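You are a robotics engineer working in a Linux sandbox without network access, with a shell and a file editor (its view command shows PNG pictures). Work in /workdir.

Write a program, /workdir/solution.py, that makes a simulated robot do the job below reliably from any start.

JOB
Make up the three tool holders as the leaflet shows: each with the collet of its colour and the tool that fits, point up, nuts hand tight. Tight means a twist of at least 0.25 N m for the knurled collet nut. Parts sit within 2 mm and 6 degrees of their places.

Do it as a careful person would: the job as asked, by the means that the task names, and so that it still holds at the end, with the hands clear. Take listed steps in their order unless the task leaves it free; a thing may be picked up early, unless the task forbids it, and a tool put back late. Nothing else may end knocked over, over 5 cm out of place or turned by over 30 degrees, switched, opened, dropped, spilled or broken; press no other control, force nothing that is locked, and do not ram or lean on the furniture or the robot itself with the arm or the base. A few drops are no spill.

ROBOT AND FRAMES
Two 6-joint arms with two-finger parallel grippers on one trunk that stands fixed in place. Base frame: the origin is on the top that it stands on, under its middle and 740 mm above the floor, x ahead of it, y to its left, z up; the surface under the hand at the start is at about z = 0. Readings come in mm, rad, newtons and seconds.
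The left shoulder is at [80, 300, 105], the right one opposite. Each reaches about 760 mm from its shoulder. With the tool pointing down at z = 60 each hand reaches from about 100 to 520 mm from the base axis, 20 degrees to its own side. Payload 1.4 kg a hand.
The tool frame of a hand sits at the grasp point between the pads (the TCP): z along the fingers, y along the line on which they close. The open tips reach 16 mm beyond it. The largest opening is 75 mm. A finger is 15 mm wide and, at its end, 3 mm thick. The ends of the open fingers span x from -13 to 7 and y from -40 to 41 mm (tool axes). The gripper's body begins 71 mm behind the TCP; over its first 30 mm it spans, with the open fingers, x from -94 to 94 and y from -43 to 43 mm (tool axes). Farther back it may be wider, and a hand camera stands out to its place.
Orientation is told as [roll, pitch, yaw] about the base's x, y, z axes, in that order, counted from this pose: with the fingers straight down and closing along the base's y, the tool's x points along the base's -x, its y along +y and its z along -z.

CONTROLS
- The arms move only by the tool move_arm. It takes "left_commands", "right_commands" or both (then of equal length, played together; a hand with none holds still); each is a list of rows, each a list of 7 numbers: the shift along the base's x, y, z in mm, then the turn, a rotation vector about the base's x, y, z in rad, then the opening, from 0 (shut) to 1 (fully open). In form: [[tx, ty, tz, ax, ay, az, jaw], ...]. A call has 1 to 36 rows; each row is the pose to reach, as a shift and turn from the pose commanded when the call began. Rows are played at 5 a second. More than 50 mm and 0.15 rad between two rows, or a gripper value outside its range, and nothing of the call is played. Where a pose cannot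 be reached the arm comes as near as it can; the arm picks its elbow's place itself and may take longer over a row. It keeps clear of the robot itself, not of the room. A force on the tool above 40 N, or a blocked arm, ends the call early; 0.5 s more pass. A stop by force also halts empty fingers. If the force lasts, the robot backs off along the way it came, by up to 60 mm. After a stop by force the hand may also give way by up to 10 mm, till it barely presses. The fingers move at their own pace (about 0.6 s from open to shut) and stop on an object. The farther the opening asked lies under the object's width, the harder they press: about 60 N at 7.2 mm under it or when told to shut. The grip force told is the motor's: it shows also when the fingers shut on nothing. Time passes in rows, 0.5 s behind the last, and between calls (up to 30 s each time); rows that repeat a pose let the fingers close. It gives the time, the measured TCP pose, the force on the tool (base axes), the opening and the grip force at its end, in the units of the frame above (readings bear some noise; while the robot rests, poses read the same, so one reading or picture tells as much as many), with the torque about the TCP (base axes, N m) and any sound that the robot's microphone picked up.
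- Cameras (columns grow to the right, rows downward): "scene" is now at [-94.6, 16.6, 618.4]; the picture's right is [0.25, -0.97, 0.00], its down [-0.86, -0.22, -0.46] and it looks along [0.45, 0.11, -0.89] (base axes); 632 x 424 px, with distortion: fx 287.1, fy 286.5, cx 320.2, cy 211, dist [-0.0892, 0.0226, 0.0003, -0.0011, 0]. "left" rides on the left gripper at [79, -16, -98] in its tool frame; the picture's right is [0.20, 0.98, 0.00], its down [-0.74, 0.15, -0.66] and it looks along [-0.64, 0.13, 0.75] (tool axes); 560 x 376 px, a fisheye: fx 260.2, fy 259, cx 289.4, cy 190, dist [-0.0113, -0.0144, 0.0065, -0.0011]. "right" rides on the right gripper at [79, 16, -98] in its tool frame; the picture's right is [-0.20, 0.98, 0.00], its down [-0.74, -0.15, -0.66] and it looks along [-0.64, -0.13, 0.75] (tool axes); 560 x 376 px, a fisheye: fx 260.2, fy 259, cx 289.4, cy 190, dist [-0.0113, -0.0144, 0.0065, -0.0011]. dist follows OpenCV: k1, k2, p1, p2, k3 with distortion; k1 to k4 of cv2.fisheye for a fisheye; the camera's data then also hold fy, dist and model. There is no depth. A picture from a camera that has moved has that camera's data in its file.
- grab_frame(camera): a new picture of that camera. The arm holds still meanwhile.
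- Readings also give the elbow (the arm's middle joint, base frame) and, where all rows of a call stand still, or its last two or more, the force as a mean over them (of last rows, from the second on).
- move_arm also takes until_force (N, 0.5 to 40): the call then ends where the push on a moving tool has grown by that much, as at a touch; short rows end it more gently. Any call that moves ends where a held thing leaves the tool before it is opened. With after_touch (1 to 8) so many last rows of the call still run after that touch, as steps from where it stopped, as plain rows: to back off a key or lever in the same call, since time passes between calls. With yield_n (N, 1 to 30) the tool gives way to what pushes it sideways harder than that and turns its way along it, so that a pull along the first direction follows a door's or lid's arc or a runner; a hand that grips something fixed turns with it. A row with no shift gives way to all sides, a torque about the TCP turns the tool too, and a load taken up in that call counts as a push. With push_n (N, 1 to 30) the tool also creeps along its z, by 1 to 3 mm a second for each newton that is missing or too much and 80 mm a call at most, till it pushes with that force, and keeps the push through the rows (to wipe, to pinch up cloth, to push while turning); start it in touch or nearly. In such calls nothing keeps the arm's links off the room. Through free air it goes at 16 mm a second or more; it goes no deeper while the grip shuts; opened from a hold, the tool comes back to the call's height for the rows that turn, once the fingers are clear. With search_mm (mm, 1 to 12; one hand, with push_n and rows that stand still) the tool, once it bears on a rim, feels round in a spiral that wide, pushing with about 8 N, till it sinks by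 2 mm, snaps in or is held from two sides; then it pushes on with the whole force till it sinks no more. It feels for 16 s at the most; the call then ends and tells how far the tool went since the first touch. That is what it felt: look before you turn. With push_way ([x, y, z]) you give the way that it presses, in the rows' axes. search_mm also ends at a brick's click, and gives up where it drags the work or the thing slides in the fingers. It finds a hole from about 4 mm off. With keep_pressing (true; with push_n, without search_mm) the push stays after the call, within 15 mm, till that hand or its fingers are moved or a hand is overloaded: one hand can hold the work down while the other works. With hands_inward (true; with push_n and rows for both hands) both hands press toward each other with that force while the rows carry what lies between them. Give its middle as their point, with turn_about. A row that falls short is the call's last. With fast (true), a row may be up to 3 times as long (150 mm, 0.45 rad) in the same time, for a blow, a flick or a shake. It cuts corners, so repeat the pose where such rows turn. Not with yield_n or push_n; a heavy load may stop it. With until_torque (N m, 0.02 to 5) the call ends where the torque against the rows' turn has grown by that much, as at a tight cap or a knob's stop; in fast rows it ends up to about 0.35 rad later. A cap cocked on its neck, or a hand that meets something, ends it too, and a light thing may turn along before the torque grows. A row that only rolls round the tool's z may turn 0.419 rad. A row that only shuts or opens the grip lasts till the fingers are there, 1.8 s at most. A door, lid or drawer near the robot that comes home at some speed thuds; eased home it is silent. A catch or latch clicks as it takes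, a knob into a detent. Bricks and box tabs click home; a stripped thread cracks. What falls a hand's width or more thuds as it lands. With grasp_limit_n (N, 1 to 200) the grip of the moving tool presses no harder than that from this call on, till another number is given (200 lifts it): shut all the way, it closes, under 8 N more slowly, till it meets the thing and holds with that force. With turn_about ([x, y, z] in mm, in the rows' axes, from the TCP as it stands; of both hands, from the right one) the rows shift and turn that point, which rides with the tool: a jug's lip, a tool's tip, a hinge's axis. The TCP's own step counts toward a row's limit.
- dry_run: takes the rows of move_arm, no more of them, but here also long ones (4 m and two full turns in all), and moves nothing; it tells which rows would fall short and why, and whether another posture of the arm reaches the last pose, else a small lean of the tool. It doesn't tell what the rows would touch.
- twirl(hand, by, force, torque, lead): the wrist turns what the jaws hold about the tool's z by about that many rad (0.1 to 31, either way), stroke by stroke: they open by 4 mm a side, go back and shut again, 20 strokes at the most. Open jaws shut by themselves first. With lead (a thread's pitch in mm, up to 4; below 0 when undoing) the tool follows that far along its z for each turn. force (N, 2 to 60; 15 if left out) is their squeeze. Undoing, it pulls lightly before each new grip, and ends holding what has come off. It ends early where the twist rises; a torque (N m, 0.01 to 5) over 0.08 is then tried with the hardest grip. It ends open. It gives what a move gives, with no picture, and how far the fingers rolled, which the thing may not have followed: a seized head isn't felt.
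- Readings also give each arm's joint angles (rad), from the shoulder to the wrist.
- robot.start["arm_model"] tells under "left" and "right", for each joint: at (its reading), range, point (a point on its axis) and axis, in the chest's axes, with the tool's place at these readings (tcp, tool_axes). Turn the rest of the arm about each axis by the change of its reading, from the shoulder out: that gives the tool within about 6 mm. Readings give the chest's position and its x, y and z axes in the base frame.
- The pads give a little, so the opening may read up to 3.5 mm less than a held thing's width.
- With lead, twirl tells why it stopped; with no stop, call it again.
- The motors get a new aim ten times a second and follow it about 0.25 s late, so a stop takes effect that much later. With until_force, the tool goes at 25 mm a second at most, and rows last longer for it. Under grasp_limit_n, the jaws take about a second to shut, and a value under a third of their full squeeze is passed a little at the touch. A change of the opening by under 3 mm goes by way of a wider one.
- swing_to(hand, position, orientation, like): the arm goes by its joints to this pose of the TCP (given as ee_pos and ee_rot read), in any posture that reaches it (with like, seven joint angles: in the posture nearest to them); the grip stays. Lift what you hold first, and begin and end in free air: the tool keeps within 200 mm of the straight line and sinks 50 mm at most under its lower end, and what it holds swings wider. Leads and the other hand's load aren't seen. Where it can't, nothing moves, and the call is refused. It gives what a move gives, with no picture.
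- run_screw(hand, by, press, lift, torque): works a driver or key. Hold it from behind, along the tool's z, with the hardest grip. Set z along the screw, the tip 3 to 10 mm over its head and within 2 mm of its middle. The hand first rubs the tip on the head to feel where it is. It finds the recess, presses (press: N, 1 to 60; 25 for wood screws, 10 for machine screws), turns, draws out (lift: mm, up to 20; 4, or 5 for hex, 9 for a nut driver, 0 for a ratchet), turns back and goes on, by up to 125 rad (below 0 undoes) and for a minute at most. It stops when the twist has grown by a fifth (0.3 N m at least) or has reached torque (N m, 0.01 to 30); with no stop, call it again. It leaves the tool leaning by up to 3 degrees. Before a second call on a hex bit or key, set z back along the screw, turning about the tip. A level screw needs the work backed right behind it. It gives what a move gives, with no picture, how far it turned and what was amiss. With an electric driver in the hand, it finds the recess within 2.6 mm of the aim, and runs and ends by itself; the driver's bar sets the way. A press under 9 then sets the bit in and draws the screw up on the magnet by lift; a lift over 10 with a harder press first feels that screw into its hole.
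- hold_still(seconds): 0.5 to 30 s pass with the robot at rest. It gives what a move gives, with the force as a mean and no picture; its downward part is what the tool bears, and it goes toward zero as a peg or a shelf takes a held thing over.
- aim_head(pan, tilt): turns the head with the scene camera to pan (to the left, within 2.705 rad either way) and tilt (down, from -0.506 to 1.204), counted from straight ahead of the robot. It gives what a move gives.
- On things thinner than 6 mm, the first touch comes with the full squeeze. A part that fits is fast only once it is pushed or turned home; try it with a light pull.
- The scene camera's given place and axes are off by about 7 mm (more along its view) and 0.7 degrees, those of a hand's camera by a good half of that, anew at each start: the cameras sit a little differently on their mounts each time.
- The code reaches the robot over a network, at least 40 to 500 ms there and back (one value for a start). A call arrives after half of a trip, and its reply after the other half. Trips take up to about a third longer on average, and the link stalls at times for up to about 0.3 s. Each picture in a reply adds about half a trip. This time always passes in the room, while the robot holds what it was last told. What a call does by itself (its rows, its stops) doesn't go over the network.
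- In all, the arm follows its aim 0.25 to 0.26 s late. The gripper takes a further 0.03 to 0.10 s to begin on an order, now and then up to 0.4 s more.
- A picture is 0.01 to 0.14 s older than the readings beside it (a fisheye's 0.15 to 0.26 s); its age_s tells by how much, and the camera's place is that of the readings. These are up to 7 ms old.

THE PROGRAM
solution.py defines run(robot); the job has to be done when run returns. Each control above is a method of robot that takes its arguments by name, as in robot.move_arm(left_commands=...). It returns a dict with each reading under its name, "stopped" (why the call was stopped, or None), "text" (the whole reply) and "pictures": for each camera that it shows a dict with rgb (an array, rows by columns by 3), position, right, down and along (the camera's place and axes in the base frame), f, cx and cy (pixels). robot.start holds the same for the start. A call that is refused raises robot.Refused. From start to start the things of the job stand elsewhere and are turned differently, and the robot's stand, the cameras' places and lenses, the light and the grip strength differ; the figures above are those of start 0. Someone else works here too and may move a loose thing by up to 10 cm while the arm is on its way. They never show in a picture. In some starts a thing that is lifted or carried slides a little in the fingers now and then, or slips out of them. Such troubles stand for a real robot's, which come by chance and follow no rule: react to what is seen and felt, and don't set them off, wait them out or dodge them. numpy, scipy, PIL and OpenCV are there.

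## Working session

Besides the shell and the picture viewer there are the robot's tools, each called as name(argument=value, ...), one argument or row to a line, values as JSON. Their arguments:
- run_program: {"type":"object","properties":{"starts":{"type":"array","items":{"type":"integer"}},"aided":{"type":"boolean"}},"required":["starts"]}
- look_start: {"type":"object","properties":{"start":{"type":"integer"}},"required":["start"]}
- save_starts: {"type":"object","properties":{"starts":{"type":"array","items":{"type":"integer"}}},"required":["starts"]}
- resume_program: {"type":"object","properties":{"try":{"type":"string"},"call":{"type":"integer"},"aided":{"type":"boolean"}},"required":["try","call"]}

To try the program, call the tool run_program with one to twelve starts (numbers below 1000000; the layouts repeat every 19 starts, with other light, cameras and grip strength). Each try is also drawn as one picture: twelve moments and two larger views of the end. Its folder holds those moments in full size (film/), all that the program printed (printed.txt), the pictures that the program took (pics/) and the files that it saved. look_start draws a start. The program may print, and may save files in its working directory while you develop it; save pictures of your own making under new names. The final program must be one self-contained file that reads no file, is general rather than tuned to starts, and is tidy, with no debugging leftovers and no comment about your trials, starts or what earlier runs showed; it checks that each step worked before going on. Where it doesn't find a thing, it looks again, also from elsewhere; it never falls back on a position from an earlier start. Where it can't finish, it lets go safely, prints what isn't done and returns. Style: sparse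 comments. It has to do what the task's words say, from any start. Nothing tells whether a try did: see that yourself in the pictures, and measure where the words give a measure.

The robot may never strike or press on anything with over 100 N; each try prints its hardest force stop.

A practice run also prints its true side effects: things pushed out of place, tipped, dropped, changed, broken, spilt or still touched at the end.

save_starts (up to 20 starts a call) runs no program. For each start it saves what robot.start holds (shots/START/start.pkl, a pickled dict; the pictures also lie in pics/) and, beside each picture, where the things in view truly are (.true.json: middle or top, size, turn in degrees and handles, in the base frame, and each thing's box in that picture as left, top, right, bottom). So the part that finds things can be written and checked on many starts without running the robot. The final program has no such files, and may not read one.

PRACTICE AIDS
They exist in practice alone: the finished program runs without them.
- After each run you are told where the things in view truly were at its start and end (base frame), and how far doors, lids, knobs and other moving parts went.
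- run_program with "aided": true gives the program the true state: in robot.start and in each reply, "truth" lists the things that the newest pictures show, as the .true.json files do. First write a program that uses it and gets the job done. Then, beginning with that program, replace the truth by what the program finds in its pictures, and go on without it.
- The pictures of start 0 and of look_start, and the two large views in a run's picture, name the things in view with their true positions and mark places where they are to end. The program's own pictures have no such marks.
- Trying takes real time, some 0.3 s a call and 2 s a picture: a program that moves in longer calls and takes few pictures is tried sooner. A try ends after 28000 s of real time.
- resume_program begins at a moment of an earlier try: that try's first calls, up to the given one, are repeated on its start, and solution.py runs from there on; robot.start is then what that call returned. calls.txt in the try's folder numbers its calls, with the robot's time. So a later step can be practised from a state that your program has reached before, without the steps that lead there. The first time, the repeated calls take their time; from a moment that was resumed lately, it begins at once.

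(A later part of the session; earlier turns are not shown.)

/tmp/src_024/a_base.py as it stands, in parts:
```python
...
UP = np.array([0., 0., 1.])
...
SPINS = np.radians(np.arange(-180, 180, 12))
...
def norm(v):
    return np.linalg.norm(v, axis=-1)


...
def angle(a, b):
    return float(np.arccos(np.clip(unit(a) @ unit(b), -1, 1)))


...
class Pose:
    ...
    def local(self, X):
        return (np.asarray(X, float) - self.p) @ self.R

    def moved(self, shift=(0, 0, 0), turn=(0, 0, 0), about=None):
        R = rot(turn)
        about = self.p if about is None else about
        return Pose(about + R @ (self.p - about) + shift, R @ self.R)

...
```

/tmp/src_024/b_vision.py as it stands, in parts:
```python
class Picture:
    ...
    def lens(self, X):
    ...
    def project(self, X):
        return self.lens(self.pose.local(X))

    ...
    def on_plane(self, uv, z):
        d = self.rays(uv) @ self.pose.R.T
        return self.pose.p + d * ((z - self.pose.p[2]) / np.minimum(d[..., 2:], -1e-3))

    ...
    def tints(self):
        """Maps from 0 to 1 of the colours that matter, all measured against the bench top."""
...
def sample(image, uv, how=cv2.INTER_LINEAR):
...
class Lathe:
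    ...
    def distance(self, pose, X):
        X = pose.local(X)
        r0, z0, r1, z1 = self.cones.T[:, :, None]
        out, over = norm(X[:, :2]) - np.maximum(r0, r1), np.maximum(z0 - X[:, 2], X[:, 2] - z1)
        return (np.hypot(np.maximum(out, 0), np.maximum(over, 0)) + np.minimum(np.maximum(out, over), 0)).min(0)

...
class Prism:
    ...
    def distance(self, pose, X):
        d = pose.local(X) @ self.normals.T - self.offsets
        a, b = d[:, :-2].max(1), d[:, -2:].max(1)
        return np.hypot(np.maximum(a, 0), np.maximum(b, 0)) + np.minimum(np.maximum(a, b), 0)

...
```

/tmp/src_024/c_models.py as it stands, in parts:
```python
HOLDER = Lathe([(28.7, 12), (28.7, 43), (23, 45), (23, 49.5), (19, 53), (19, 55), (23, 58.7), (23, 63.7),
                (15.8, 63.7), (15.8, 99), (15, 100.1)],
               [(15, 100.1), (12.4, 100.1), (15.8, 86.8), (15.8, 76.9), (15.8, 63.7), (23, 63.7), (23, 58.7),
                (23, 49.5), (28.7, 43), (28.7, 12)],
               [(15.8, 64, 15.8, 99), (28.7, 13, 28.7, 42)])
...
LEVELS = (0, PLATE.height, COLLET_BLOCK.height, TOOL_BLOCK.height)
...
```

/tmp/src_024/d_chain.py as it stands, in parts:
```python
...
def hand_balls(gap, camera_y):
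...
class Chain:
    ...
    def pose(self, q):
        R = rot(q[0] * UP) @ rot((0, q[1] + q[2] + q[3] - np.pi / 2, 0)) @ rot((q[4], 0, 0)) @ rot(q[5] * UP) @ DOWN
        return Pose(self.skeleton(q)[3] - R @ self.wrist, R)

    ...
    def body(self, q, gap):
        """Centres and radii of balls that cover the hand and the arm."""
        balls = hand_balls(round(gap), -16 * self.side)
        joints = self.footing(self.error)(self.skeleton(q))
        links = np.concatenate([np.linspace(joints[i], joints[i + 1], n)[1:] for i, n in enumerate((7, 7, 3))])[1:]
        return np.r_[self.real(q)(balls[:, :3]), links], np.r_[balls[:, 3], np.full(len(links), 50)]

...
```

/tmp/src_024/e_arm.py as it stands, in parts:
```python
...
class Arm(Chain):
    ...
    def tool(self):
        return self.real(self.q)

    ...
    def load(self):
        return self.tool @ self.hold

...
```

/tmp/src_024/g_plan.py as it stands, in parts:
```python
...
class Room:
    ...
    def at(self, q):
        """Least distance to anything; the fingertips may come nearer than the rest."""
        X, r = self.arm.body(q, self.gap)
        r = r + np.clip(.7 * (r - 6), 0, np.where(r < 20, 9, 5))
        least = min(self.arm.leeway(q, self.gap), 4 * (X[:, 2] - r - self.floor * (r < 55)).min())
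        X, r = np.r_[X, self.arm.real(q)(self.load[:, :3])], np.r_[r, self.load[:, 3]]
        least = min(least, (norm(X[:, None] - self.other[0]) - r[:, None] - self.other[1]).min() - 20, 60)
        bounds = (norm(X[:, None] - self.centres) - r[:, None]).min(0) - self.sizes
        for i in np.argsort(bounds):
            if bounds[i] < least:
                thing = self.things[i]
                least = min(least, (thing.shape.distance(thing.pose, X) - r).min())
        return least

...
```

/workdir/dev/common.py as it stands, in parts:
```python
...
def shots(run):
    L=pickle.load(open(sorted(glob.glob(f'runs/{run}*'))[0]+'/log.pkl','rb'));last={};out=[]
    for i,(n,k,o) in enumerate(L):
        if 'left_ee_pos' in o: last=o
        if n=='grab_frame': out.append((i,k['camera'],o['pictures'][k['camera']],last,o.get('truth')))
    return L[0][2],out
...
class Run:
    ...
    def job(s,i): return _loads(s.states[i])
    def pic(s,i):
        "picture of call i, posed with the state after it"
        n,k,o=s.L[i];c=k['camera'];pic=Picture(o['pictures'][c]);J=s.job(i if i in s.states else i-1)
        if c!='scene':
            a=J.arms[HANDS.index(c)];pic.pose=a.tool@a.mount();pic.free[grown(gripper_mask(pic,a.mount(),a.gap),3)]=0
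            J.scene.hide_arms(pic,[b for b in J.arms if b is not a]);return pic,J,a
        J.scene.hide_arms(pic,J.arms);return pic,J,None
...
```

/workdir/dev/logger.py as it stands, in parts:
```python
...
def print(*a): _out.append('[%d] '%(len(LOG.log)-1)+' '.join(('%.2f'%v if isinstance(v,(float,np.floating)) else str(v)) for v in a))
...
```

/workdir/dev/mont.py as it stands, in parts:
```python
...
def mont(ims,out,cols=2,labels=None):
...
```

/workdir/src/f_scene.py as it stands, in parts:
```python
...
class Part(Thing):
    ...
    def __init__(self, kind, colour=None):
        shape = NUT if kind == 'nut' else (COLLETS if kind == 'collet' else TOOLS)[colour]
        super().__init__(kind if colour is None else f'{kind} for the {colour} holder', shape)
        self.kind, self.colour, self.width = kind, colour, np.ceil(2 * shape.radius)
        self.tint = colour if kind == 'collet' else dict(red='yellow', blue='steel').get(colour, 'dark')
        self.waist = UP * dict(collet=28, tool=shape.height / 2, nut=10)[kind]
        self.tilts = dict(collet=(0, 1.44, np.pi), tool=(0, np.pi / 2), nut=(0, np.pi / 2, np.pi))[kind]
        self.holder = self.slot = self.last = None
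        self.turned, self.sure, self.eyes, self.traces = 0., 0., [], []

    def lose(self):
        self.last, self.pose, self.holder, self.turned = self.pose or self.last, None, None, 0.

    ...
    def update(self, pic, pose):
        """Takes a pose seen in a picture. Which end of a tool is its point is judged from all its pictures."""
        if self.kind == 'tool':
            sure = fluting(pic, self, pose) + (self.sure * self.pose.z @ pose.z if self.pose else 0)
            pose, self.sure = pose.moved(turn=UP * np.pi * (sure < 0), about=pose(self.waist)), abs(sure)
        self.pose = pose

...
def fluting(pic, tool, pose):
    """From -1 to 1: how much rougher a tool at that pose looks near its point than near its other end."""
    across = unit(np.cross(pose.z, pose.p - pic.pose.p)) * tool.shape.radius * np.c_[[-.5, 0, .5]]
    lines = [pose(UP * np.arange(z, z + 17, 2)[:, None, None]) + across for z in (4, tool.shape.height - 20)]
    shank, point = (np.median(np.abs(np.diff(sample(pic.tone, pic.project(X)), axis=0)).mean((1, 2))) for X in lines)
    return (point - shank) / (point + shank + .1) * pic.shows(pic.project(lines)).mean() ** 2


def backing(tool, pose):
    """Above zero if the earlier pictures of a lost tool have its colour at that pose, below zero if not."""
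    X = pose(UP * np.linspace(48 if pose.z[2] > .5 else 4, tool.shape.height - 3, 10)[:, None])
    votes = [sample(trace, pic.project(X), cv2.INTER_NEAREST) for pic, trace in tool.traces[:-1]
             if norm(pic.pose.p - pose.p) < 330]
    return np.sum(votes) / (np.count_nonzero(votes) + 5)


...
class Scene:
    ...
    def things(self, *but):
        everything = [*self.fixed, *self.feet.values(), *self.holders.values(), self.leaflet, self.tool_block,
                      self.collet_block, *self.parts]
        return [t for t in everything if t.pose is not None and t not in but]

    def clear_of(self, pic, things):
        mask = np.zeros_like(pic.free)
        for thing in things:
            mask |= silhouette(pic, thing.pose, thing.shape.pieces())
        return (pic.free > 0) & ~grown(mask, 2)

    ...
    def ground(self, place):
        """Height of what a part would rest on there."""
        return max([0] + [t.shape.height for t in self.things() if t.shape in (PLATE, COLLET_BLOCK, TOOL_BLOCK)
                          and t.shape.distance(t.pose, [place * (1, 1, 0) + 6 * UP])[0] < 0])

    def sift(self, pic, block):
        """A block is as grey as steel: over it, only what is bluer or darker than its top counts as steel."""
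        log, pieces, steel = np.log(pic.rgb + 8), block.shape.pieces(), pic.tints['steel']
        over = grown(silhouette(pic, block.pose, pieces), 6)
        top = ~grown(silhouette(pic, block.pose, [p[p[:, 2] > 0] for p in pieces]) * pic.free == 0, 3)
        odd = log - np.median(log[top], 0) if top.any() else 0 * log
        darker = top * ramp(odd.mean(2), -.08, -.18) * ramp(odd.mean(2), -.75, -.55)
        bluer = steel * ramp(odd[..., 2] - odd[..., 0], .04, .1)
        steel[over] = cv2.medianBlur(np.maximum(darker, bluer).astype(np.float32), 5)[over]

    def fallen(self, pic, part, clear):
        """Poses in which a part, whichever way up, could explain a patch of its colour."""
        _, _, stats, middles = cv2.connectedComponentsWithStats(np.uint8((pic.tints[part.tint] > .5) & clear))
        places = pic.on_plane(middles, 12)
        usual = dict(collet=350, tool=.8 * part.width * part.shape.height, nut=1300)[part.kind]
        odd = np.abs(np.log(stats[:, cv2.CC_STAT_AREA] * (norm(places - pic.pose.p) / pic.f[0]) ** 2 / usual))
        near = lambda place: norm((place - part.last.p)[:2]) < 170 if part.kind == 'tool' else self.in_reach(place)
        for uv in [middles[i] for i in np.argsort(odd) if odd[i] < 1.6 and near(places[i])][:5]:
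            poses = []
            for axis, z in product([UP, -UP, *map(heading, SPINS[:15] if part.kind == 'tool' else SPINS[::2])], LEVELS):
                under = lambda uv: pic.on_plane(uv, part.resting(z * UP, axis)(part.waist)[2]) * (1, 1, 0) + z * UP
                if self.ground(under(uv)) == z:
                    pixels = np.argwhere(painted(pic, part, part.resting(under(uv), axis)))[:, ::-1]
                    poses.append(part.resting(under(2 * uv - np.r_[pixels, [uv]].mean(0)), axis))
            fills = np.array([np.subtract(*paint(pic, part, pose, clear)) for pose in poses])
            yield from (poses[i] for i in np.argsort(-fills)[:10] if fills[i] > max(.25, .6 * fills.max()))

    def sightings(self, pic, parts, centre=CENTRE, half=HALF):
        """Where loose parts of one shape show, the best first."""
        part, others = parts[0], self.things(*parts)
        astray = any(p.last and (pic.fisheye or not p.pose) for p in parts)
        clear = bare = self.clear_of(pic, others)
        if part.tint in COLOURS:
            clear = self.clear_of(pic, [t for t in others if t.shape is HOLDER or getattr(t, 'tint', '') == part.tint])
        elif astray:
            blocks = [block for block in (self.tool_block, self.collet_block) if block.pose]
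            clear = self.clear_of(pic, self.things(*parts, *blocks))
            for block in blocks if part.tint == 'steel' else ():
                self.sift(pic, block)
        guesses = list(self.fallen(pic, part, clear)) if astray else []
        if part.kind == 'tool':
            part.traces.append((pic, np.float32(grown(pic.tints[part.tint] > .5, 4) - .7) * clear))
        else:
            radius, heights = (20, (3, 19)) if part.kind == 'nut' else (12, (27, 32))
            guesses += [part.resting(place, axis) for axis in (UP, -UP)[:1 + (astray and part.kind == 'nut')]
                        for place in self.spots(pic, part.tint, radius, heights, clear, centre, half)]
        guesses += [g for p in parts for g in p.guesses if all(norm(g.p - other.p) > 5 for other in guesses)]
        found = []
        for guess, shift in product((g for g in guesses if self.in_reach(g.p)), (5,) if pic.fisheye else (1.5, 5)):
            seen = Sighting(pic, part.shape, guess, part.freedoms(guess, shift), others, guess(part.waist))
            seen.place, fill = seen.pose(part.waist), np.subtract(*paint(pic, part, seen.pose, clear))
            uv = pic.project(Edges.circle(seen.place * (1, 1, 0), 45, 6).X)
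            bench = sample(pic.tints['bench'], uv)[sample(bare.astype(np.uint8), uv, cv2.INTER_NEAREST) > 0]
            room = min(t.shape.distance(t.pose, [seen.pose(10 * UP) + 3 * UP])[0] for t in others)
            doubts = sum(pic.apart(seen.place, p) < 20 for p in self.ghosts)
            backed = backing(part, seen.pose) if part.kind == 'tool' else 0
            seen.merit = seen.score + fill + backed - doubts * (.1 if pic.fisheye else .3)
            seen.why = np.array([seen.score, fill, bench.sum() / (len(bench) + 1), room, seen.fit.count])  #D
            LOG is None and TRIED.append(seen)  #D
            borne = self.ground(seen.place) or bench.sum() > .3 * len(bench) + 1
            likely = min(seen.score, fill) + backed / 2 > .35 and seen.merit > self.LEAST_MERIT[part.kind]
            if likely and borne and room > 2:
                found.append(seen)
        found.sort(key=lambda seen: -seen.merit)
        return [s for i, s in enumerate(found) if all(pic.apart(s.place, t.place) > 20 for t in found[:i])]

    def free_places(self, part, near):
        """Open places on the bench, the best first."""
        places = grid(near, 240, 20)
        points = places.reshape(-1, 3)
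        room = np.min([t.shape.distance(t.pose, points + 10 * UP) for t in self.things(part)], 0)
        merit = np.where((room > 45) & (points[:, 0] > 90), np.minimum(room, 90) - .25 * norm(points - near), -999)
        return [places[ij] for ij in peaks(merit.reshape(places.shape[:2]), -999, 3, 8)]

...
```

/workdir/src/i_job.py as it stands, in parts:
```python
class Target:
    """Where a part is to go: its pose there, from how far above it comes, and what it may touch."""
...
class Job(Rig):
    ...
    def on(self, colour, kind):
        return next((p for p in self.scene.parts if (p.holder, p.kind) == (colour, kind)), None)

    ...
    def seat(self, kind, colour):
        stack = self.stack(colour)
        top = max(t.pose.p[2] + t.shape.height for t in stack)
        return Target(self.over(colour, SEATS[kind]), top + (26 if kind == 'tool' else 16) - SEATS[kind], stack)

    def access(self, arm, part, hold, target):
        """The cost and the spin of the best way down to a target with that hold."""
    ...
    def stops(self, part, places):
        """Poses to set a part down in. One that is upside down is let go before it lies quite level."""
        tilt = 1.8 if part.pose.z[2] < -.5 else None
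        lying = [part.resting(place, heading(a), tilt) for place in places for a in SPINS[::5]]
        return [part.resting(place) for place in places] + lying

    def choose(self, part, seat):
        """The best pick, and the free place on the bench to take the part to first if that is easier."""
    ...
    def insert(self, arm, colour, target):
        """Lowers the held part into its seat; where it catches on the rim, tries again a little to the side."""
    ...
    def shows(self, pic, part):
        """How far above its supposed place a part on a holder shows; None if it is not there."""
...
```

View /workdir/v/m.png

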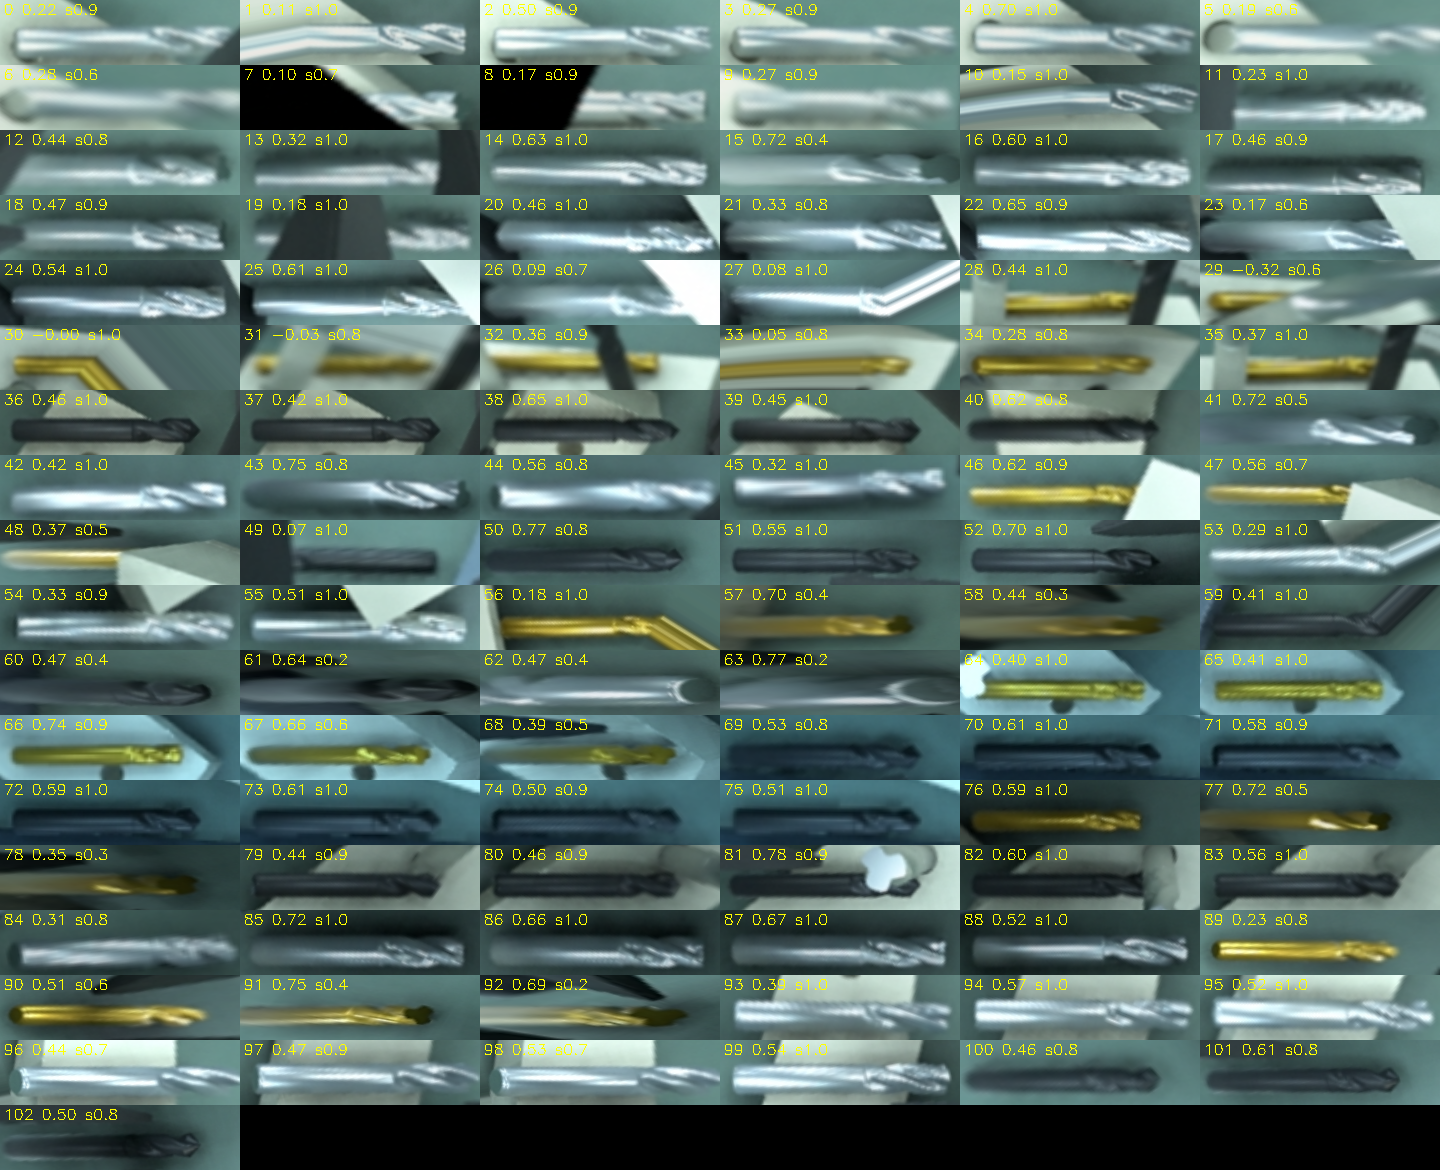

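```bash
cd /workdir; cp -r src /tmp/src_025; python3 - <<'E'
import pickle,glob
for f in sorted(glob.glob('shots/*/start.pkl'))[:20]:
    p=pickle.load(open(f,'rb'))['pictures'];print(all(p['left'][k]==p['right'][k] for k in ('f','fy','cx','cy')) and list(p['left']['dist'])==list(p['right']['dist']),end=' ')
import sys;sys.path.insert(0,'dev');from sub import *
# light traces
sub('f_scene.py','''def backing(tool, pose):''','''def backing(pic, tool, pose):''')
sub('f_scene.py','''    votes = [sample(trace, pic.project(X), cv2.INTER_NEAREST) for pic, trace in tool.traces[:-1]
             if norm(pic.pose.p - pose.p) < 330]''','''    votes = [sample(trace, pic.lens(camera.local(X)), cv2.INTER_NEAREST) for camera, trace in tool.traces[:-1]
             if norm(camera.p - pose.p) < 330]''')
sub('f_scene.py','part.traces.append((pic, np','part.traces.append((pic.pose, np')
sub('f_scene.py','backing(part, seen.pose)','backing(pic, part, seen.pose)')
# fluting by view angle
sub('f_scene.py','''    return (point - shank) / (point + shank + .1) * pic.shows(pic.project(lines)).mean() ** 2''',
'''    view = pic.shows(pic.project(lines)).mean() * np.sin(angle(pose.z, pose(tool.waist) - pic.pose.p))
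    return (point - shank) / (point + shank + .1) * view ** 2''')
# fingertips
sub('g_plan.py','''        """Least distance to anything; the fingertips may come nearer than the rest."""
        X, r = self.arm.body(q, self.gap)
        r = r + np.clip''','''        """Least distance to anything; the fingertips may come nearer than the rest, and bear on what is below."""
        X, r = self.arm.body(q, self.gap)
        X[r < 2] += 2.5 * UP
        r = r + np.clip''')
E
cat dev/t_plan.py; cat > /tmp/a.py <<'E'
exec(open('/workdir/dev/common.py').read())
print(hand_balls(20,16)[:14])
for r,i,c in (('025_start134',201,'yellow'),('025_start135',361,'yellow'),('025_start135',364,'yellow'),('025_start135',284,'yellow'),('025_start135',340,'blue'),('025_start130',425,'blue')):
    J=Run(r).job(i);p=J.scene.tools[c];cost,pick,stop=J.choose(p,J.seat('tool',c));print(r,i,p.place,p.pose.z,cost,stop and stop.pose.p)
J=Run('025_start137').job(272);a=J.arms[1];part=a.held
pl=J.scene.free_places(part,a.tool.p*(1,1,0))
print(np.array([J.access(a,part,a.hold,Target(p))[0] for p in J.stops(part,pl)]))
E
python3 /tmp/a.py
```

```text
True True True True True True True True True True True True True True True True True True True exec(open('/workdir/dev/common.py').read())
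import time
class Fake:
    def __init__(s,st):s.start=st
def setup(s):
    d=pickle.load(open(f'shots/{s}/start.pkl','rb'));T=json.load(open(f'shots/{s}/pics/000_scene.true.json'))['things']
    J=Job(Fake(d));S=J.scene;g=lambda n:[t for t in T if n in t['name']]
    P=lambda t,a=0:Pose(np.array(t['centre'])*(1,1,0),rot(UP*np.radians(t['yaw']+90)*a))
    S.fixture=Pose(P(g('magn')[0]).p-(360,460,0));poses=holder_poses(S.fixture)
    S.holders={c:Thing(c,HOLDER,p) for c,p in zip(COLOURS,poses)};S.fixed+=[Thing('plate',PLATE,S.fixture)]+[Thing('lug',LUG,p@Pose((34,0,0))) for p in poses]
    S.leaflet.pose=P(g('leaflet')[0],1)@Pose((-96,0,0));S.tool_block.pose=P(g('tool block')[0],1);S.collet_block.pose=P(g('collet block')[0],1)
    for c,n in zip(COLOURS,('thin','drill','thick')):S.collets[c].pose=P(g(c+'-r')[0]);S.tools[c].pose=P(g(n)[0]).moved(4*UP) if g(n) else None
    for t in S.tools.values():
        if t.pose is None:t.pose=Pose([p for p in S.tool_block.pose(TOOL_SLOTS) if all(u.pose is None or norm(u.pose.p-p)>9 for u in S.tools.values())][0])
    for n,t in zip(S.nuts,g('nut')):n.pose=P(t)
    for a in J.arms:a.given_mount=Pose((79,-16*np.sign(a.base[1]),-98))
    return J
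if __name__=='__main__':
  for s in map(int,sys.argv[1:]) if sys.argv[1:] else range(19):
    t0=time.time();J=setup(s);S=J.scene;o=[]
    def drive(arm,q,gap=None):
        path=Room(S,arm,max(gap or 0,arm.gap)).route(arm.q,q,25 if arm.views else 45);n=len(arm.paced(path,35));arm.q=q;arm.aim=arm.pose(q);arm.gap=gap or arm.gap
        if n>42:o.append(f'<long {n}>')
    J.drive=drive
    def at(arm,pose):arm.q=arm.solve(pose);arm.aim=arm.pose(arm.q)
    try:
        for arm in J.arms:
            def look(arm):
                arm.views+=1
                if len(sys.argv)==2:print(arm.q)
                class P:anchored=False
                return P
            J.look=look;J.calibrate(arm)
            arm.rest=stance(arm,1.5*np.sign(arm.base[1]),370,230,.55);J.park(arm)
        for kind,c in product(SEATS,COLOURS):
            parts=S.loose(dict(collet=[S.collets[c]],tool=[S.tools[c]],nut=S.nuts)[kind])
            part=J.share(parts,c)
            def pick(part,arm,hold,spin):
                g=hand_at(part.pose.moved(40*UP),spin,hold);J.travel(arm,arm.solve(g),part.width+18)
                o.append(f'{arm.name[0]}{np.arctan2(-hold.z[0],-hold.z[2]):.2f}:{J.access(arm,part,hold,Target(part.pose))[0]:.1f}'.replace('0.','.'));arm.held,arm.hold,arm.gap=part,hold,part.width
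            def down(arm,t):
                co,sp=J.access(arm,arm.held,arm.hold,t);J.travel(arm,arm.solve(hand_at(t.pose.moved(t.rise*UP),sp,arm.hold)));arm.held.pose=t.pose;arm.held=None
                if not t.skip:o.append('>%d,%d>'%tuple(t.pose.p[:2]))
                if co>.5:o.append('(%.1f)'%co)
            J.pick,J.set_down=pick,down
            for k in range(3):
                if not any(a.held for a in J.arms):J.fetch(part,J.seat(kind,c))
            down([a for a in J.arms if a.held][0],J.seat(kind,c))
            part.pose,part.holder=J.over(c,SEATS[kind]),c
            if kind=='nut':a,h,f,l=J.strokes(part);o.append(f'[{a.name[0]}{angle(h.z,-UP):.2f} {f-l:.1f}]'.replace('0.','.'))
    except Trouble as e:o.append('TROUBLE '+str(e))
    print(s,*o,round(time.time()-t0))
[[  5.68 -11.55  14.5    1.89]
 [  5.68  11.55  14.5    1.89]
 [  0.62 -11.55  14.5    1.89]
 [  0.62  11.55  14.5    1.89]
 [ -4.44 -11.55  14.5    1.89]
 [ -4.44  11.55  14.5    1.89]
 [  5.16 -12.22   8.     2.51]
 [  5.16  12.22   8.     2.51]
 [  0.32 -12.22   8.     2.51]
 [  0.32  12.22   8.     2.51]
 [ -4.52 -12.22   8.     2.51]
 [ -4.52  12.22   8.     2.51]
 [ -9.35 -12.22   8.     2.51]
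 [ -9.35  12.22   8.     2.51]]
025_start134 201 [ 261.06 -202.7     4.56] [-0.11 -0.99 -0.  ] 5.574114278356785 [198.5   32.04   4.55]
025_start135 361 [ 300.38 -398.56   31.34] [ 0.04 -1.   -0.  ] 3.3173077063133665 None
025_start135 364 [ 299.81 -395.26   32.17] [ 0.04 -1.    0.  ] 3.587310120259533 None
025_start135 284 [ 300.28 -397.08   31.51] [ 0.04 -1.    0.  ] 5.985530847538669 [178.5   52.04   4.55]
025_start135 340 [ 194.11 -332.64    6.07] [-0.97 -0.23 -0.  ] 5.5415964884772375 [180.75  55.94   5.55]
025_start130 425 [ 188.61 -333.08    5.66] [ 0.4  -0.92 -0.  ] inf None
[ inf  inf  inf  inf  inf  inf  inf  inf 0.76 0.85 2.49  inf  inf 0.87 0.76 0.9   inf  inf  inf 0.83 0.78 0.96  inf  inf 1.03 0.8   inf  inf  inf  inf  inf  inf 1.13
 1.12  inf  inf 1.16 1.09  inf 0.87  inf  inf 1.1  0.83 0.79 1.01  inf  inf 0.98 0.78  inf  inf  inf  inf  inf  inf]
```

```bash
cd /workdir; grep -n "guesses\|\.level\|ground\|resting\|LEVELS" src/*.py | cut -c1-190; cat dev/t_seq.py /tmp/seq.sh; cat dev/t_cases.py
```

```text
src/c_models.py:32:LEVELS = (0, PLATE.height, COLLET_BLOCK.height, TOOL_BLOCK.height)
src/f_scene.py:6:    def guesses(self):
src/f_scene.py:31:    def resting(self, place, axis=UP, tilt=None):
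src/f_scene.py:39:        return Pose(self.pose.p, self.resting(self.pose.p, self.pose.z).R)
src/f_scene.py:42:    def guesses(self):
src/f_scene.py:43:        poses = [self.resting(self.place * (1, 1, 0) + z * UP, self.pose.z) for z in LEVELS if self.pose]
src/f_scene.py:214:        guesses = []
src/f_scene.py:218:            guesses += [Pose(middle, rot(UP * turn)) for middle in middles if i != j]
src/f_scene.py:220:        for guess in guesses:
src/f_scene.py:261:        guesses = self.slabs(pic, 0, (0, 25, 210), (-25, 25, 235), np.arange(-1.2, 1.2, .05), pic.free > 0,
src/f_scene.py:264:        fits = [Sighting(pic, LEAFLET, g, on_bench(15, .04, 4)) for g in guesses + leaflet.guesses]
src/f_scene.py:281:        guesses = self.slabs(pic, 18, (-28, 28, 85), (-48, 48, 107), np.arange(-1.55, 1.6, .1), clear, centre, half, 4)
src/f_scene.py:282:        known = self.tool_block.guesses + self.collet_block.guesses
src/f_scene.py:284:                for guess in known + guesses for shape in (TOOL_BLOCK, COLLET_BLOCK) if self.in_reach(guess.p)]
src/f_scene.py:290:        full = [f for f in full if all(norm(f.pose.p - g.p) > 50 for g in self.collet_block.guesses)]
src/f_scene.py:327:    def ground(self, place):
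src/f_scene.py:351:            for axis, z in product([UP, -UP, *map(heading, SPINS[:15] if part.kind == 'tool' else SPINS[::2])], LEVELS):
src/f_scene.py:352:                under = lambda uv: pic.on_plane(uv, part.resting(z * UP, axis)(part.waist)[2]) * (1, 1, 0) + z * UP
src/f_scene.py:353:                if self.ground(under(uv)) == z:
src/f_scene.py:354:                    pixels = np.argwhere(painted(pic, part, part.resting(under(uv), axis)))[:, ::-1]
src/f_scene.py:355:                    poses.append(part.resting(under(2 * uv - np.r_[pixels, [uv]].mean(0)), axis))
src/f_scene.py:371:        guesses = list(self.fallen(pic, part, clear)) if astray else []
src/f_scene.py:376:            guesses += [part.resting(place, axis) for axis in (UP, -UP)[:1 + (astray and part.kind == 'nut')]
src/f_scene.py:378:        guesses += [g for p in parts for g in p.guesses if all(norm(g.p - other.p) > 5 for other in guesses)]
src/f_scene.py:380:        for guess, shift in product((g for g in guesses if self.in_reach(g.p)), (5,) if pic.fisheye else (1.5, 5)):
src/f_scene.py:391:            borne = self.ground(seen.place) or bench.sum() > .3 * len(bench) + 1
src/i_job.py:59:        lying = [part.resting(place, heading(a), tilt) for place in places for a in SPINS[::5]]
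src/i_job.py:60:        return [part.resting(place) for place in places] + lying
src/i_job.py:64:        cost, *pick = self.plan(part, part.level, seat)
src/i_job.py:68:                first, *other = self.plan(part, part.level, Target(pose))
src/i_job.py:69:                settled = part.resting(pose(part.waist) * (1, 1, 0), pose.z)
src/i_job.py:99:        scene, start, rise = self.scene, part.guesses[0], .5
src/i_job.py:101:            level, = scene.tool_block.guesses
src/i_job.py:114:        at = lambda rise: hand_at(part.level.moved(rise * UP), spin, hold)
src/i_job.py:159:            guesses = [best.pose.moved(-by * best.pose.z) for by in range(-4, 21, 2)]
src/i_job.py:160:            guesses += [best.pose.moved(turn=by * side, about=best.pose(UP * part.waist))
src/i_job.py:162:            other = max(map(fitted, guesses), key=lambda seen: seen.score)
# t_seq.py run colour from to x y z : tool sightings through a run's hand pictures
exec(open('/workdir/dev/common.py').read())
for arg in sys.argv[1:]:
    r,c,a,n,*p=arg.split(',');R=Run(r);tr=[];o=[];pose=None;sure=0
    s=int(r.split('start')[1])%19;T=json.load(open(f'shots/{s}/pics/000_scene.true.json'))['things'];F=np.array([t for t in T if 'magn' in t['name']][0]['centre'])*(1,1,0)-(360,460,0)
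    for i in [i for i in range(int(a),len(R.L)) if R.L[i][0]=='grab_frame' and R.L[i][1]['camera']!='scene'][:int(n)]:
        pic,J,arm=R.pic(i);S=upgrade(R.job(i-1)).scene;part=S.tools[c];part.traces=tr;part.pose=pose;S.ghosts=[];S.find_blocks(pic)
        if not o:last=part.last
        part.last=last;t=S.fixture(np.array(p,float)-F);TRIED.clear();f=S.sightings(pic,[part])
        if f:part.sure=sure;part.update(pic,f[0].pose);pose=f[0].pose=part.pose;sure=part.sure
        g=sorted((q for q in TRIED if norm(q.place-t)<12),key=lambda q:-q.merit)
        o.append(f'{i}:'+('e%.0f m%.2f h%.0f'%(norm(f[0].place-t),f[0].merit,np.degrees(np.arctan2(*f[0].pose.z[1::-1]))*(f[0].pose.z[2]<.5)) if f else '-')+(' (%.2f %.2f %.2f)'%(g[0].merit,*g[0].why[:2]) if g and (not f or f[0] is not g[0]) else ''))
    print(r[4:],c,' | '.join(o))
cd /workdir; python3 dev/t_seq.py 024_start118,blue,204,8,326,-390,32 022_start0,blue,679,6,354,-86,42 022_start4,blue,376,6,327,-302,42 022_start16,blue,332,6,279,-465,6 > /tmp/p1.txt 2>&1 &
python3 dev/t_seq.py 022_start10,blue,334,6,250,-389,6 022_start2,red,224,6,310,-424,30 022_start15,yellow,318,5,150,-266,31 022_start6,blue,344,6,121,-113,6; wait; cat /tmp/p1.txt
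exec(open('/workdir/dev/common.py').read())
import time
def case(c):
    B=upgrade(_loads(c['state']));S=B.scene;pic=Picture(c['data']);pic.pose=Pose(*c['pose'])
    if c['cam']!='scene':
        a=B.arms[HANDS.index(c['cam'])];pic.free[grown(gripper_mask(pic,a.mount(),a.gap),3)]=0;S.hide_arms(pic,[B.other(a)])
    else:S.hide_arms(pic,B.arms)
    return pic,B,S,S.parts[c['j']]
if __name__=='__main__':
  n=np.zeros((2,3),int);t0=time.time()
  for c in pickle.load(open('/tmp/cases.pkl','rb')):
    if c['kind']!=sys.argv[1] or sys.argv[2:] and c['colour']!=sys.argv[2]:continue
    pic,B,S,part=case(c);parts=S.loose([q for q in S.parts if q.shape is part.shape]);TRIED.clear()
    F=S.sightings(pic,parts)[:len(parts)];mid=lambda f:f.pose(UP*part.shape.height/2)
    ok=lambda f,t:abs(np.degrees(angle(f.pose.z,UP))-t[1])<20 and norm(mid(f)-t[0])<15
    tag=f"{c['r']}:{c['i']}:{c['kind']}:{c['colour']} {c['cam'][0]}"
    for f in F:
        if not any(ok(f,t) for t in c['truth']):n[int(pic.fisheye),2]+=1;print(tag,'FALSE',mid(f).round(),'t%d'%np.degrees(angle(f.pose.z,UP)),'m%.2f'%f.merit,f.why,[(t[0].round().tolist(),t[1]) for t in c['truth'] if norm(t[0]-mid(f))<60])
    for t in sorted(c['truth'],key=lambda t:norm(t[0]-part.last.p))[:1]:
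        vis=S.clear_of(pic,[])[tuple(np.clip(pic.project(t[0]).astype(int),0,np.array(pic.free.shape[::-1])-1)[::-1])]
        if any(ok(f,t) for f in F):n[int(pic.fisheye),0]+=1
        elif vis:
            n[int(pic.fisheye),1]+=1;near=sorted((f for f in TRIED if ok(f,t)),key=lambda f:-f.merit)
            if pic.fisheye:print(tag,'MISS',int(t[0][2]),t[1],near and ('m%.2f'%near[0].merit,near[0].why.round(2).tolist()))
  print(n.tolist(),(time.time()-t0)/n.sum())
```

```bash
cd /workdir; python3 - <<'E'
import sys;sys.path.insert(0,'dev');from sub import *
sub('f_scene.py','''        self.tilts = dict(collet=(0, 1.44, np.pi), tool=(0, np.pi / 2), nut=(0, np.pi / 2, np.pi))[kind]''',
'''        self.tilts = np.radians(dict(collet=(0, 82.5, 180), tool=(0, *range(54, 127, 2)), nut=(0, 90, 180))[kind])''')
sub('f_scene.py','''        if self.kind == 'tool':
            sure = fluting(pic, self, pose) + (self.sure * self.pose.z @ pose.z if self.pose else 0)
            pose, self.sure = pose.moved(turn=UP * np.pi * (sure < 0), about=pose(self.waist)), abs(sure)''',
'''        if self.kind == 'tool' and pose.z[2] < .9:
            sure = fluting(pic, self, pose) + (self.sure * self.pose.z @ pose.z if self.pose else 0)
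            pose, self.sure = pose.moved(turn=pose.R[:, 0] * np.pi * (sure < 0), about=pose(self.waist)), abs(sure)''')
sub('f_scene.py','''    def sift(self, pic, block):''','''    def leanings(self, tool, place):
        """Directions in which a tool with its middle there would lean on a block or on the plate."""
        half = tool.shape.height / 2
        for way in map(heading, SPINS):
            slope = max(self.ground(place + d * way) / (half + d) for d in np.arange(0, half + 8, 3))
            if slope:
                yield way + slope * UP

    def sift(self, pic, block):''')
sub('f_scene.py','''            poses = []
            for axis, z in product([UP, -UP, *map(heading, SPINS[:15] if part.kind == 'tool' else SPINS[::2])], LEVELS):''',
'''            poses, axes = [], [UP, -UP, *map(heading, SPINS[::2])]
            if part.kind == 'tool':
                axes = [UP, *map(heading, SPINS[:15]), *self.leanings(part, pic.on_plane(uv, 20))]
            for axis, z in product(axes, LEVELS):''')
sub('f_scene.py','''        self.last, self.pose, self.holder, self.turned = self.pose or self.last, None, None, 0.''',
'''        self.last, self.pose, self.holder, self.turned, self.sure = self.pose or self.last, None, None, 0., 0.''')
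sub('/workdir/dev/t_seq.py',"'e%.0f m%.2f h%.0f'%(norm(f[0].place-t),f[0].merit,","'e%.0f m%.2f s%.2f t%.0f h%.0f'%(norm(f[0].place-t),f[0].merit,sure,np.degrees(angle(f[0].pose.z,UP)),")
E
grep -n "z\[2\] [<>]" src/*.py | cut -c1-170
python3 dev/t_seq.py 025_start130,blue,376,2,204,-433,21 025_start133,blue,249,26,420,-195,20; bash /tmp/seq.sh
```

```text
src/f_scene.py:48:        if self.kind == 'tool' and pose.z[2] < .9:
src/f_scene.py:57:        return self.span(hold) + (13 if self.pose.z[2] > .5 else 10)
src/f_scene.py:97:    pieces, bare = part.shape.pieces(), 3 * (part.kind == 'collet') + 2 * (part.tint == 'steel' and pose.z[2] > .5)
src/f_scene.py:122:    X = pose(UP * np.linspace(48 if pose.z[2] > .5 else 4, tool.shape.height - 3, 10)[:, None])
src/i_job.py:58:        tilt = 1.8 if part.pose.z[2] < -.5 else None
src/i_job.py:65:        stop, upright = None, part.pose.z[2] > .5
src/i_job.py:67:            if cost > (4 if part.kind == 'tool' else 1.5) and (pose.z[2] > .5 or not upright):
start130 blue 380:e1 m1.26 s0.16 t114 h-3 | 382:e2 m1.62 s0.58 t114 h-3
start133 blue 253:e16 m1.40 s0.13 t90 h-31 (1.35 0.54 0.81) | 255:e2 m1.47 s0.47 t112 h-23 | 260:e1 m1.71 s0.62 t110 h-23 | 262:e2 m1.58 s0.89 t112 h-23 | 267:e15 m1.70 s0.98 t90 h-26 (1.66 0.58 0.81) | 269:e2 m1.61 s1.22 t112 h-23 | 274:e15 m1.69 s1.16 t90 h-26 (1.66 0.58 0.80) | 276:e5 m1.14 s1.02 t110 h-23 | 281:e1 m1.70 s1.20 t110 h-22 | 283:e0 m1.63 s1.49 t110 h-23 | 288:e1 m1.66 s1.69 t110 h-21 | 290:e3 m1.32 s1.61 t110 h-22 | 295:e2 m1.77 s1.99 t110 h-23 | 298:e2 m1.80 s2.46 t110 h-22 | 301:e4 m1.81 s3.13 t110 h-23 | 304:e2 m1.85 s3.63 t110 h-20 | 306:e2 m1.59 s4.04 t112 h-23 | 311:e1 m1.75 s4.18 t110 h-23 | 313:e5 m1.30 s4.09 t110 h-22 | 318:e1 m1.69 s4.27 t110 h-21 | 321:e2 m1.78 s4.65 t110 h-20 | 323:e1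 m1.59 s4.99 t110 h-23 | 328:e1 m1.71 s5.13 t110 h-23 | 330:e2 m1.36 s5.08 t110 h-22 | 333:e2 m1.81 s5.63 t110 h-21 | 336:e5 m1.34 s5.59 t110 h-22
start10 blue 338:e14 m1.34 s0.28 t72 h-168 (1.34 0.60 0.74) | 341:e2 m1.65 s0.47 t90 h-158 | 344:e3 m1.38 s1.13 t90 h-161 | 346:e3 m1.38 s1.21 t90 h-158 (1.43 0.46 0.73) | 351:e4 m1.67 s1.76 t90 h-159 | 354:e2 m1.22 s2.36 t90 h-157
start2 red 228:e6 m1.41 s0.35 t90 h49 | 231:e47 m1.06 s0.27 t126 h30 (0.75 0.66 -0.05) | 234:e18 m1.20 s0.12 t54 h0 (0.11 0.51 -0.12) | 237:e30 m1.18 s0.02 t60 h0 | 240:- (0.88 0.57 0.30) | 243:-
start15 yellow 322:e3 m1.76 s0.44 t90 h179 | 325:e3 m1.97 s0.85 t90 h179 | 328:e2 m2.00 s1.44 t90 h178 | 331:e2 m2.03 s1.84 t90 h179 | 334:- (0.27 0.00 0.00)
start6 blue 346:- (0.83 0.24 0.58) | 351:e4 m1.38 s0.44 t90 h-179 | 354:e5 m1.12 s0.91 t90 h177 | 357:e3 m1.53 s1.27 t90 h-179 | 360:e1 m0.92 s1.62 t90 h169 | 365:e1 m1.11 s1.82 t90 h169
start118 blue 208:- (0.79 0.43 0.36) | 210:e0 m1.24 s0.11 t90 h20 | 213:e1 m1.16 s0.53 t90 h21 | 218:e1 m1.13 s0.72 t90 h20 | 221:e1 m1.35 s1.34 t90 h20 | 224:- (0.27 0.00 0.00) | 227:e0 m1.49 s1.44 t90 h20 | 230:e2 m1.50 s1.45 t90 h18
start0 blue 683:- (0.50 0.27 0.24) | 686:- | 689:- | 692:- | 695:- | 698:e1 m1.09 s0.00 t0 h-0
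start4 blue 380:e1 m1.12 s0.00 t0 h0 | 383:e1 m1.26 s0.00 t0 h0 | 386:e4 m0.97 s0.00 t0 h-0 | 389:- (0.71 0.47 0.15) | 392:- (0.59 0.51 0.14) | 395:- (-0.05 0.00 0.00)
start16 blue 336:e6 m1.12 s0.16 t90 h-129 | 339:e5 m1.53 s0.44 t90 h-131 | 342:e6 m1.35 s0.72 t90 h-126 | 345:e6 m1.53 s1.36 t90 h-132 | 347:e9 m1.46 s1.48 t90 h-132 | 352:e6 m1.72 s2.06 t90 h-132
```

```bash
cd /workdir; sed -i 's/range(54, 127, 2)/range(62, 119, 2)/; s/pose.z\[2\] < \.9:/pose.z[2] < .5:/' src/f_scene.py; python3 dev/t_seq.py 022_start2,red,224,6,310,-424,30; cat > /tmp/a.py <<'E'
exec(open('/workdir/dev/common.py').read())
R=Run('022_start2');ims=[]
for i in (228,231,234,237):
    pic,J,a=R.pic(i);c=pic.project(J.scene.tool_block.pose.p+26*UP).astype(int);c=np.clip(c,90,(470,286));b=(slice(c[1]-90,c[1]+90),slice(c[0]-90,c[0]+90))
    ims+=[cv2.resize(x,None,fx=2,fy=2) for x in (pic.rgb[b].astype(np.uint8)[...,::-1].copy(),cv2.cvtColor((255*pic.tints['yellow'][b]).astype(np.uint8),cv2.COLOR_GRAY2BGR))]
mont(ims,'v/m.png',4)
E
python3 /tmp/a.py
```

```text
start2 red 228:e21 m1.42 s0.20 t62 h96 (1.41 0.76 0.65) | 231:e38 m1.08 s0.03 t118 h36 | 234:e14 m1.14 s0.06 t118 h50 (0.11 0.51 -0.12) | 237:e28 m1.13 s0.01 t118 h-11 | 240:e19 m1.17 s0.01 t62 h85 (0.88 0.57 0.30) | 243:-
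```

View /workdir/v/m.png

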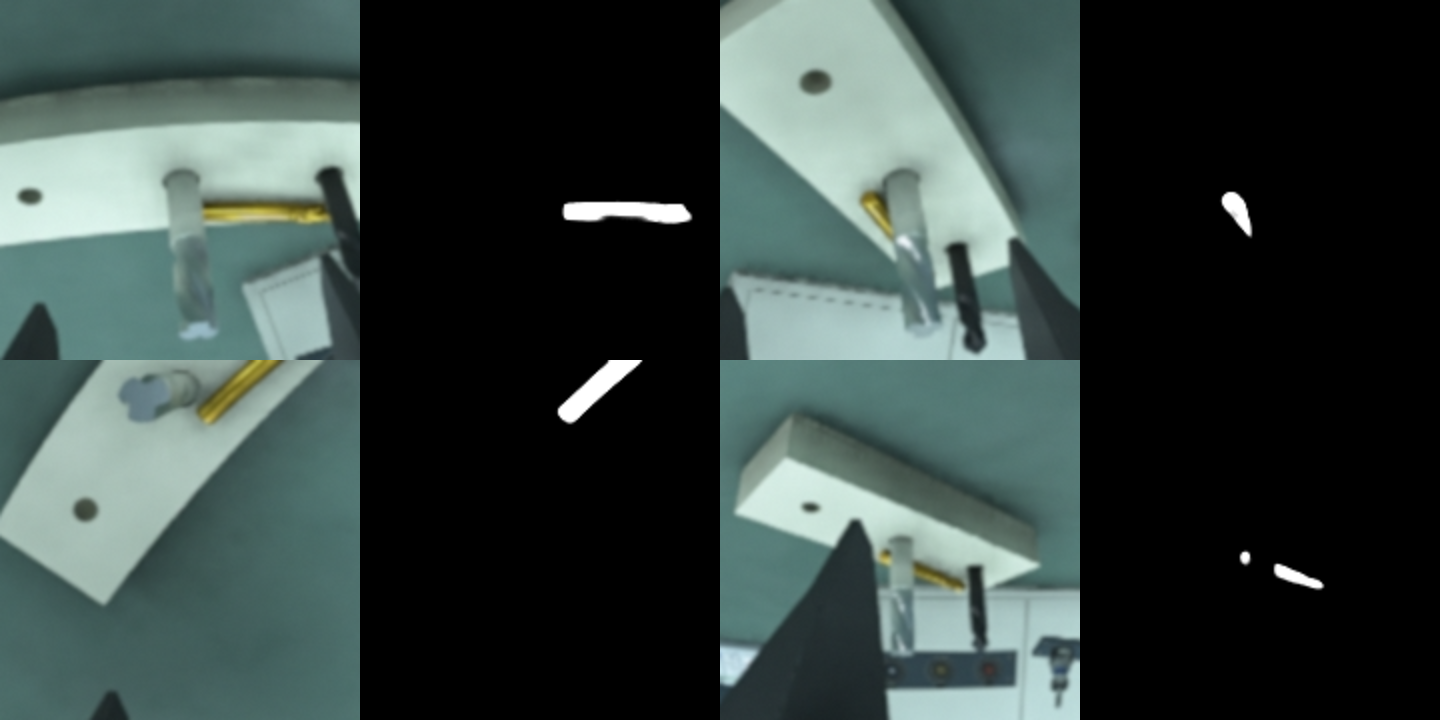

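```bash
cd /workdir; python3 - <<'E'
import sys;sys.path.insert(0,'dev');from sub import *
sub('f_scene.py','''            if slope:
                yield way + slope * UP
''','''            if 0 < slope < .53:
                yield way + slope * UP

    def rests(self, part, pose):
        """Whether a part at that pose is outside all other things and, if it leans, touches one."""
        X = pose(UP * np.c_[np.arange(2, part.shape.height, 4) if part.kind == 'tool' else [10]])
        room = min(t.shape.distance(t.pose, X).min() for t in self.things(*self.nuts, part))
        return abs(room - part.shape.radius) < 3 if part.kind == 'tool' and .05 < abs(pose.z[2]) < .5 else room > 0
''')
sub('f_scene.py','''            room = min(t.shape.distance(t.pose, [seen.pose(10 * UP) + 3 * UP])[0] for t in others)
''','''            room = min(t.shape.distance(t.pose, [seen.pose(10 * UP) + 3 * UP])[0] for t in others)
''')
cut('f_scene.py','    def rests(self','    def sift','''    def afloat(self, part, pose):
        """Whether that is a leaning tool's pose that misses what it should lean on."""
        X = pose(UP * np.c_[np.arange(0, part.shape.height, 2)])
        gap = min(t.shape.distance(t.pose, X).min() for t in self.things(part)) - part.shape.radius
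        return part.kind == 'tool' and .05 < abs(pose.z[2]) < .5 and abs(gap) > 3

''')
sub('f_scene.py','if likely and borne and room > 2:','if likely and borne and room > 2 and not self.afloat(part, seen.pose):')
sub('f_scene.py','''            clear = self.clear_of(pic, [t for t in others if t.shape is HOLDER or getattr(t, 'tint', '') == part.tint])''',
'''            alike = [t for t in others if t.shape is HOLDER or getattr(t, 'tint', '') == part.tint]
            clear = self.clear_of(pic, alike + self.in_block * (part.kind == 'tool'))''')
E
python3 dev/t_seq.py 025_start130,blue,376,2,204,-433,21 025_start133,blue,249,12,420,-195,20 & python3 dev/t_seq.py 022_start2,red,224,6,310,-424,30 022_start10,blue,334,3,250,-389,6; wait
```

```text
start2 red 228:e7 m1.10 s0.26 t90 h37 | 231:e9 m0.88 s0.14 t90 h42 | 234:e8 m1.42 s0.08 t90 h49 | 237:e14 m1.48 s0.47 t90 h61 (0.13 0.75 -0.39) | 240:e9 m1.15 s0.76 t90 h36 | 243:- (0.24 0.00 0.00)
start10 blue 338:e3 m1.34 s0.31 t90 h-158 | 341:e2 m1.65 s0.52 t90 h-158 | 344:e3 m1.38 s1.18 t90 h-161
start130 blue 380:e1 m1.26 s0.16 t114 h-3 | 382:e2 m1.62 s0.58 t114 h-3
start133 blue 253:e16 m1.40 s0.13 t90 h-31 (1.35 0.54 0.81) | 255:e2 m1.47 s0.47 t112 h-23 | 260:e1 m1.71 s0.62 t110 h-23 | 262:e2 m1.58 s0.89 t112 h-23 | 267:e15 m1.70 s0.98 t90 h-26 (1.66 0.58 0.81) | 269:e2 m1.61 s1.22 t112 h-23 | 274:e15 m1.69 s1.16 t90 h-26 (1.66 0.58 0.80) | 276:e5 m1.14 s1.02 t110 h-23 | 281:e1 m1.70 s1.20 t110 h-22 | 283:e0 m1.63 s1.49 t110 h-23 | 288:e1 m1.66 s1.69 t110 h-21 | 290:e3 m1.32 s1.61 t110 h-22
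```

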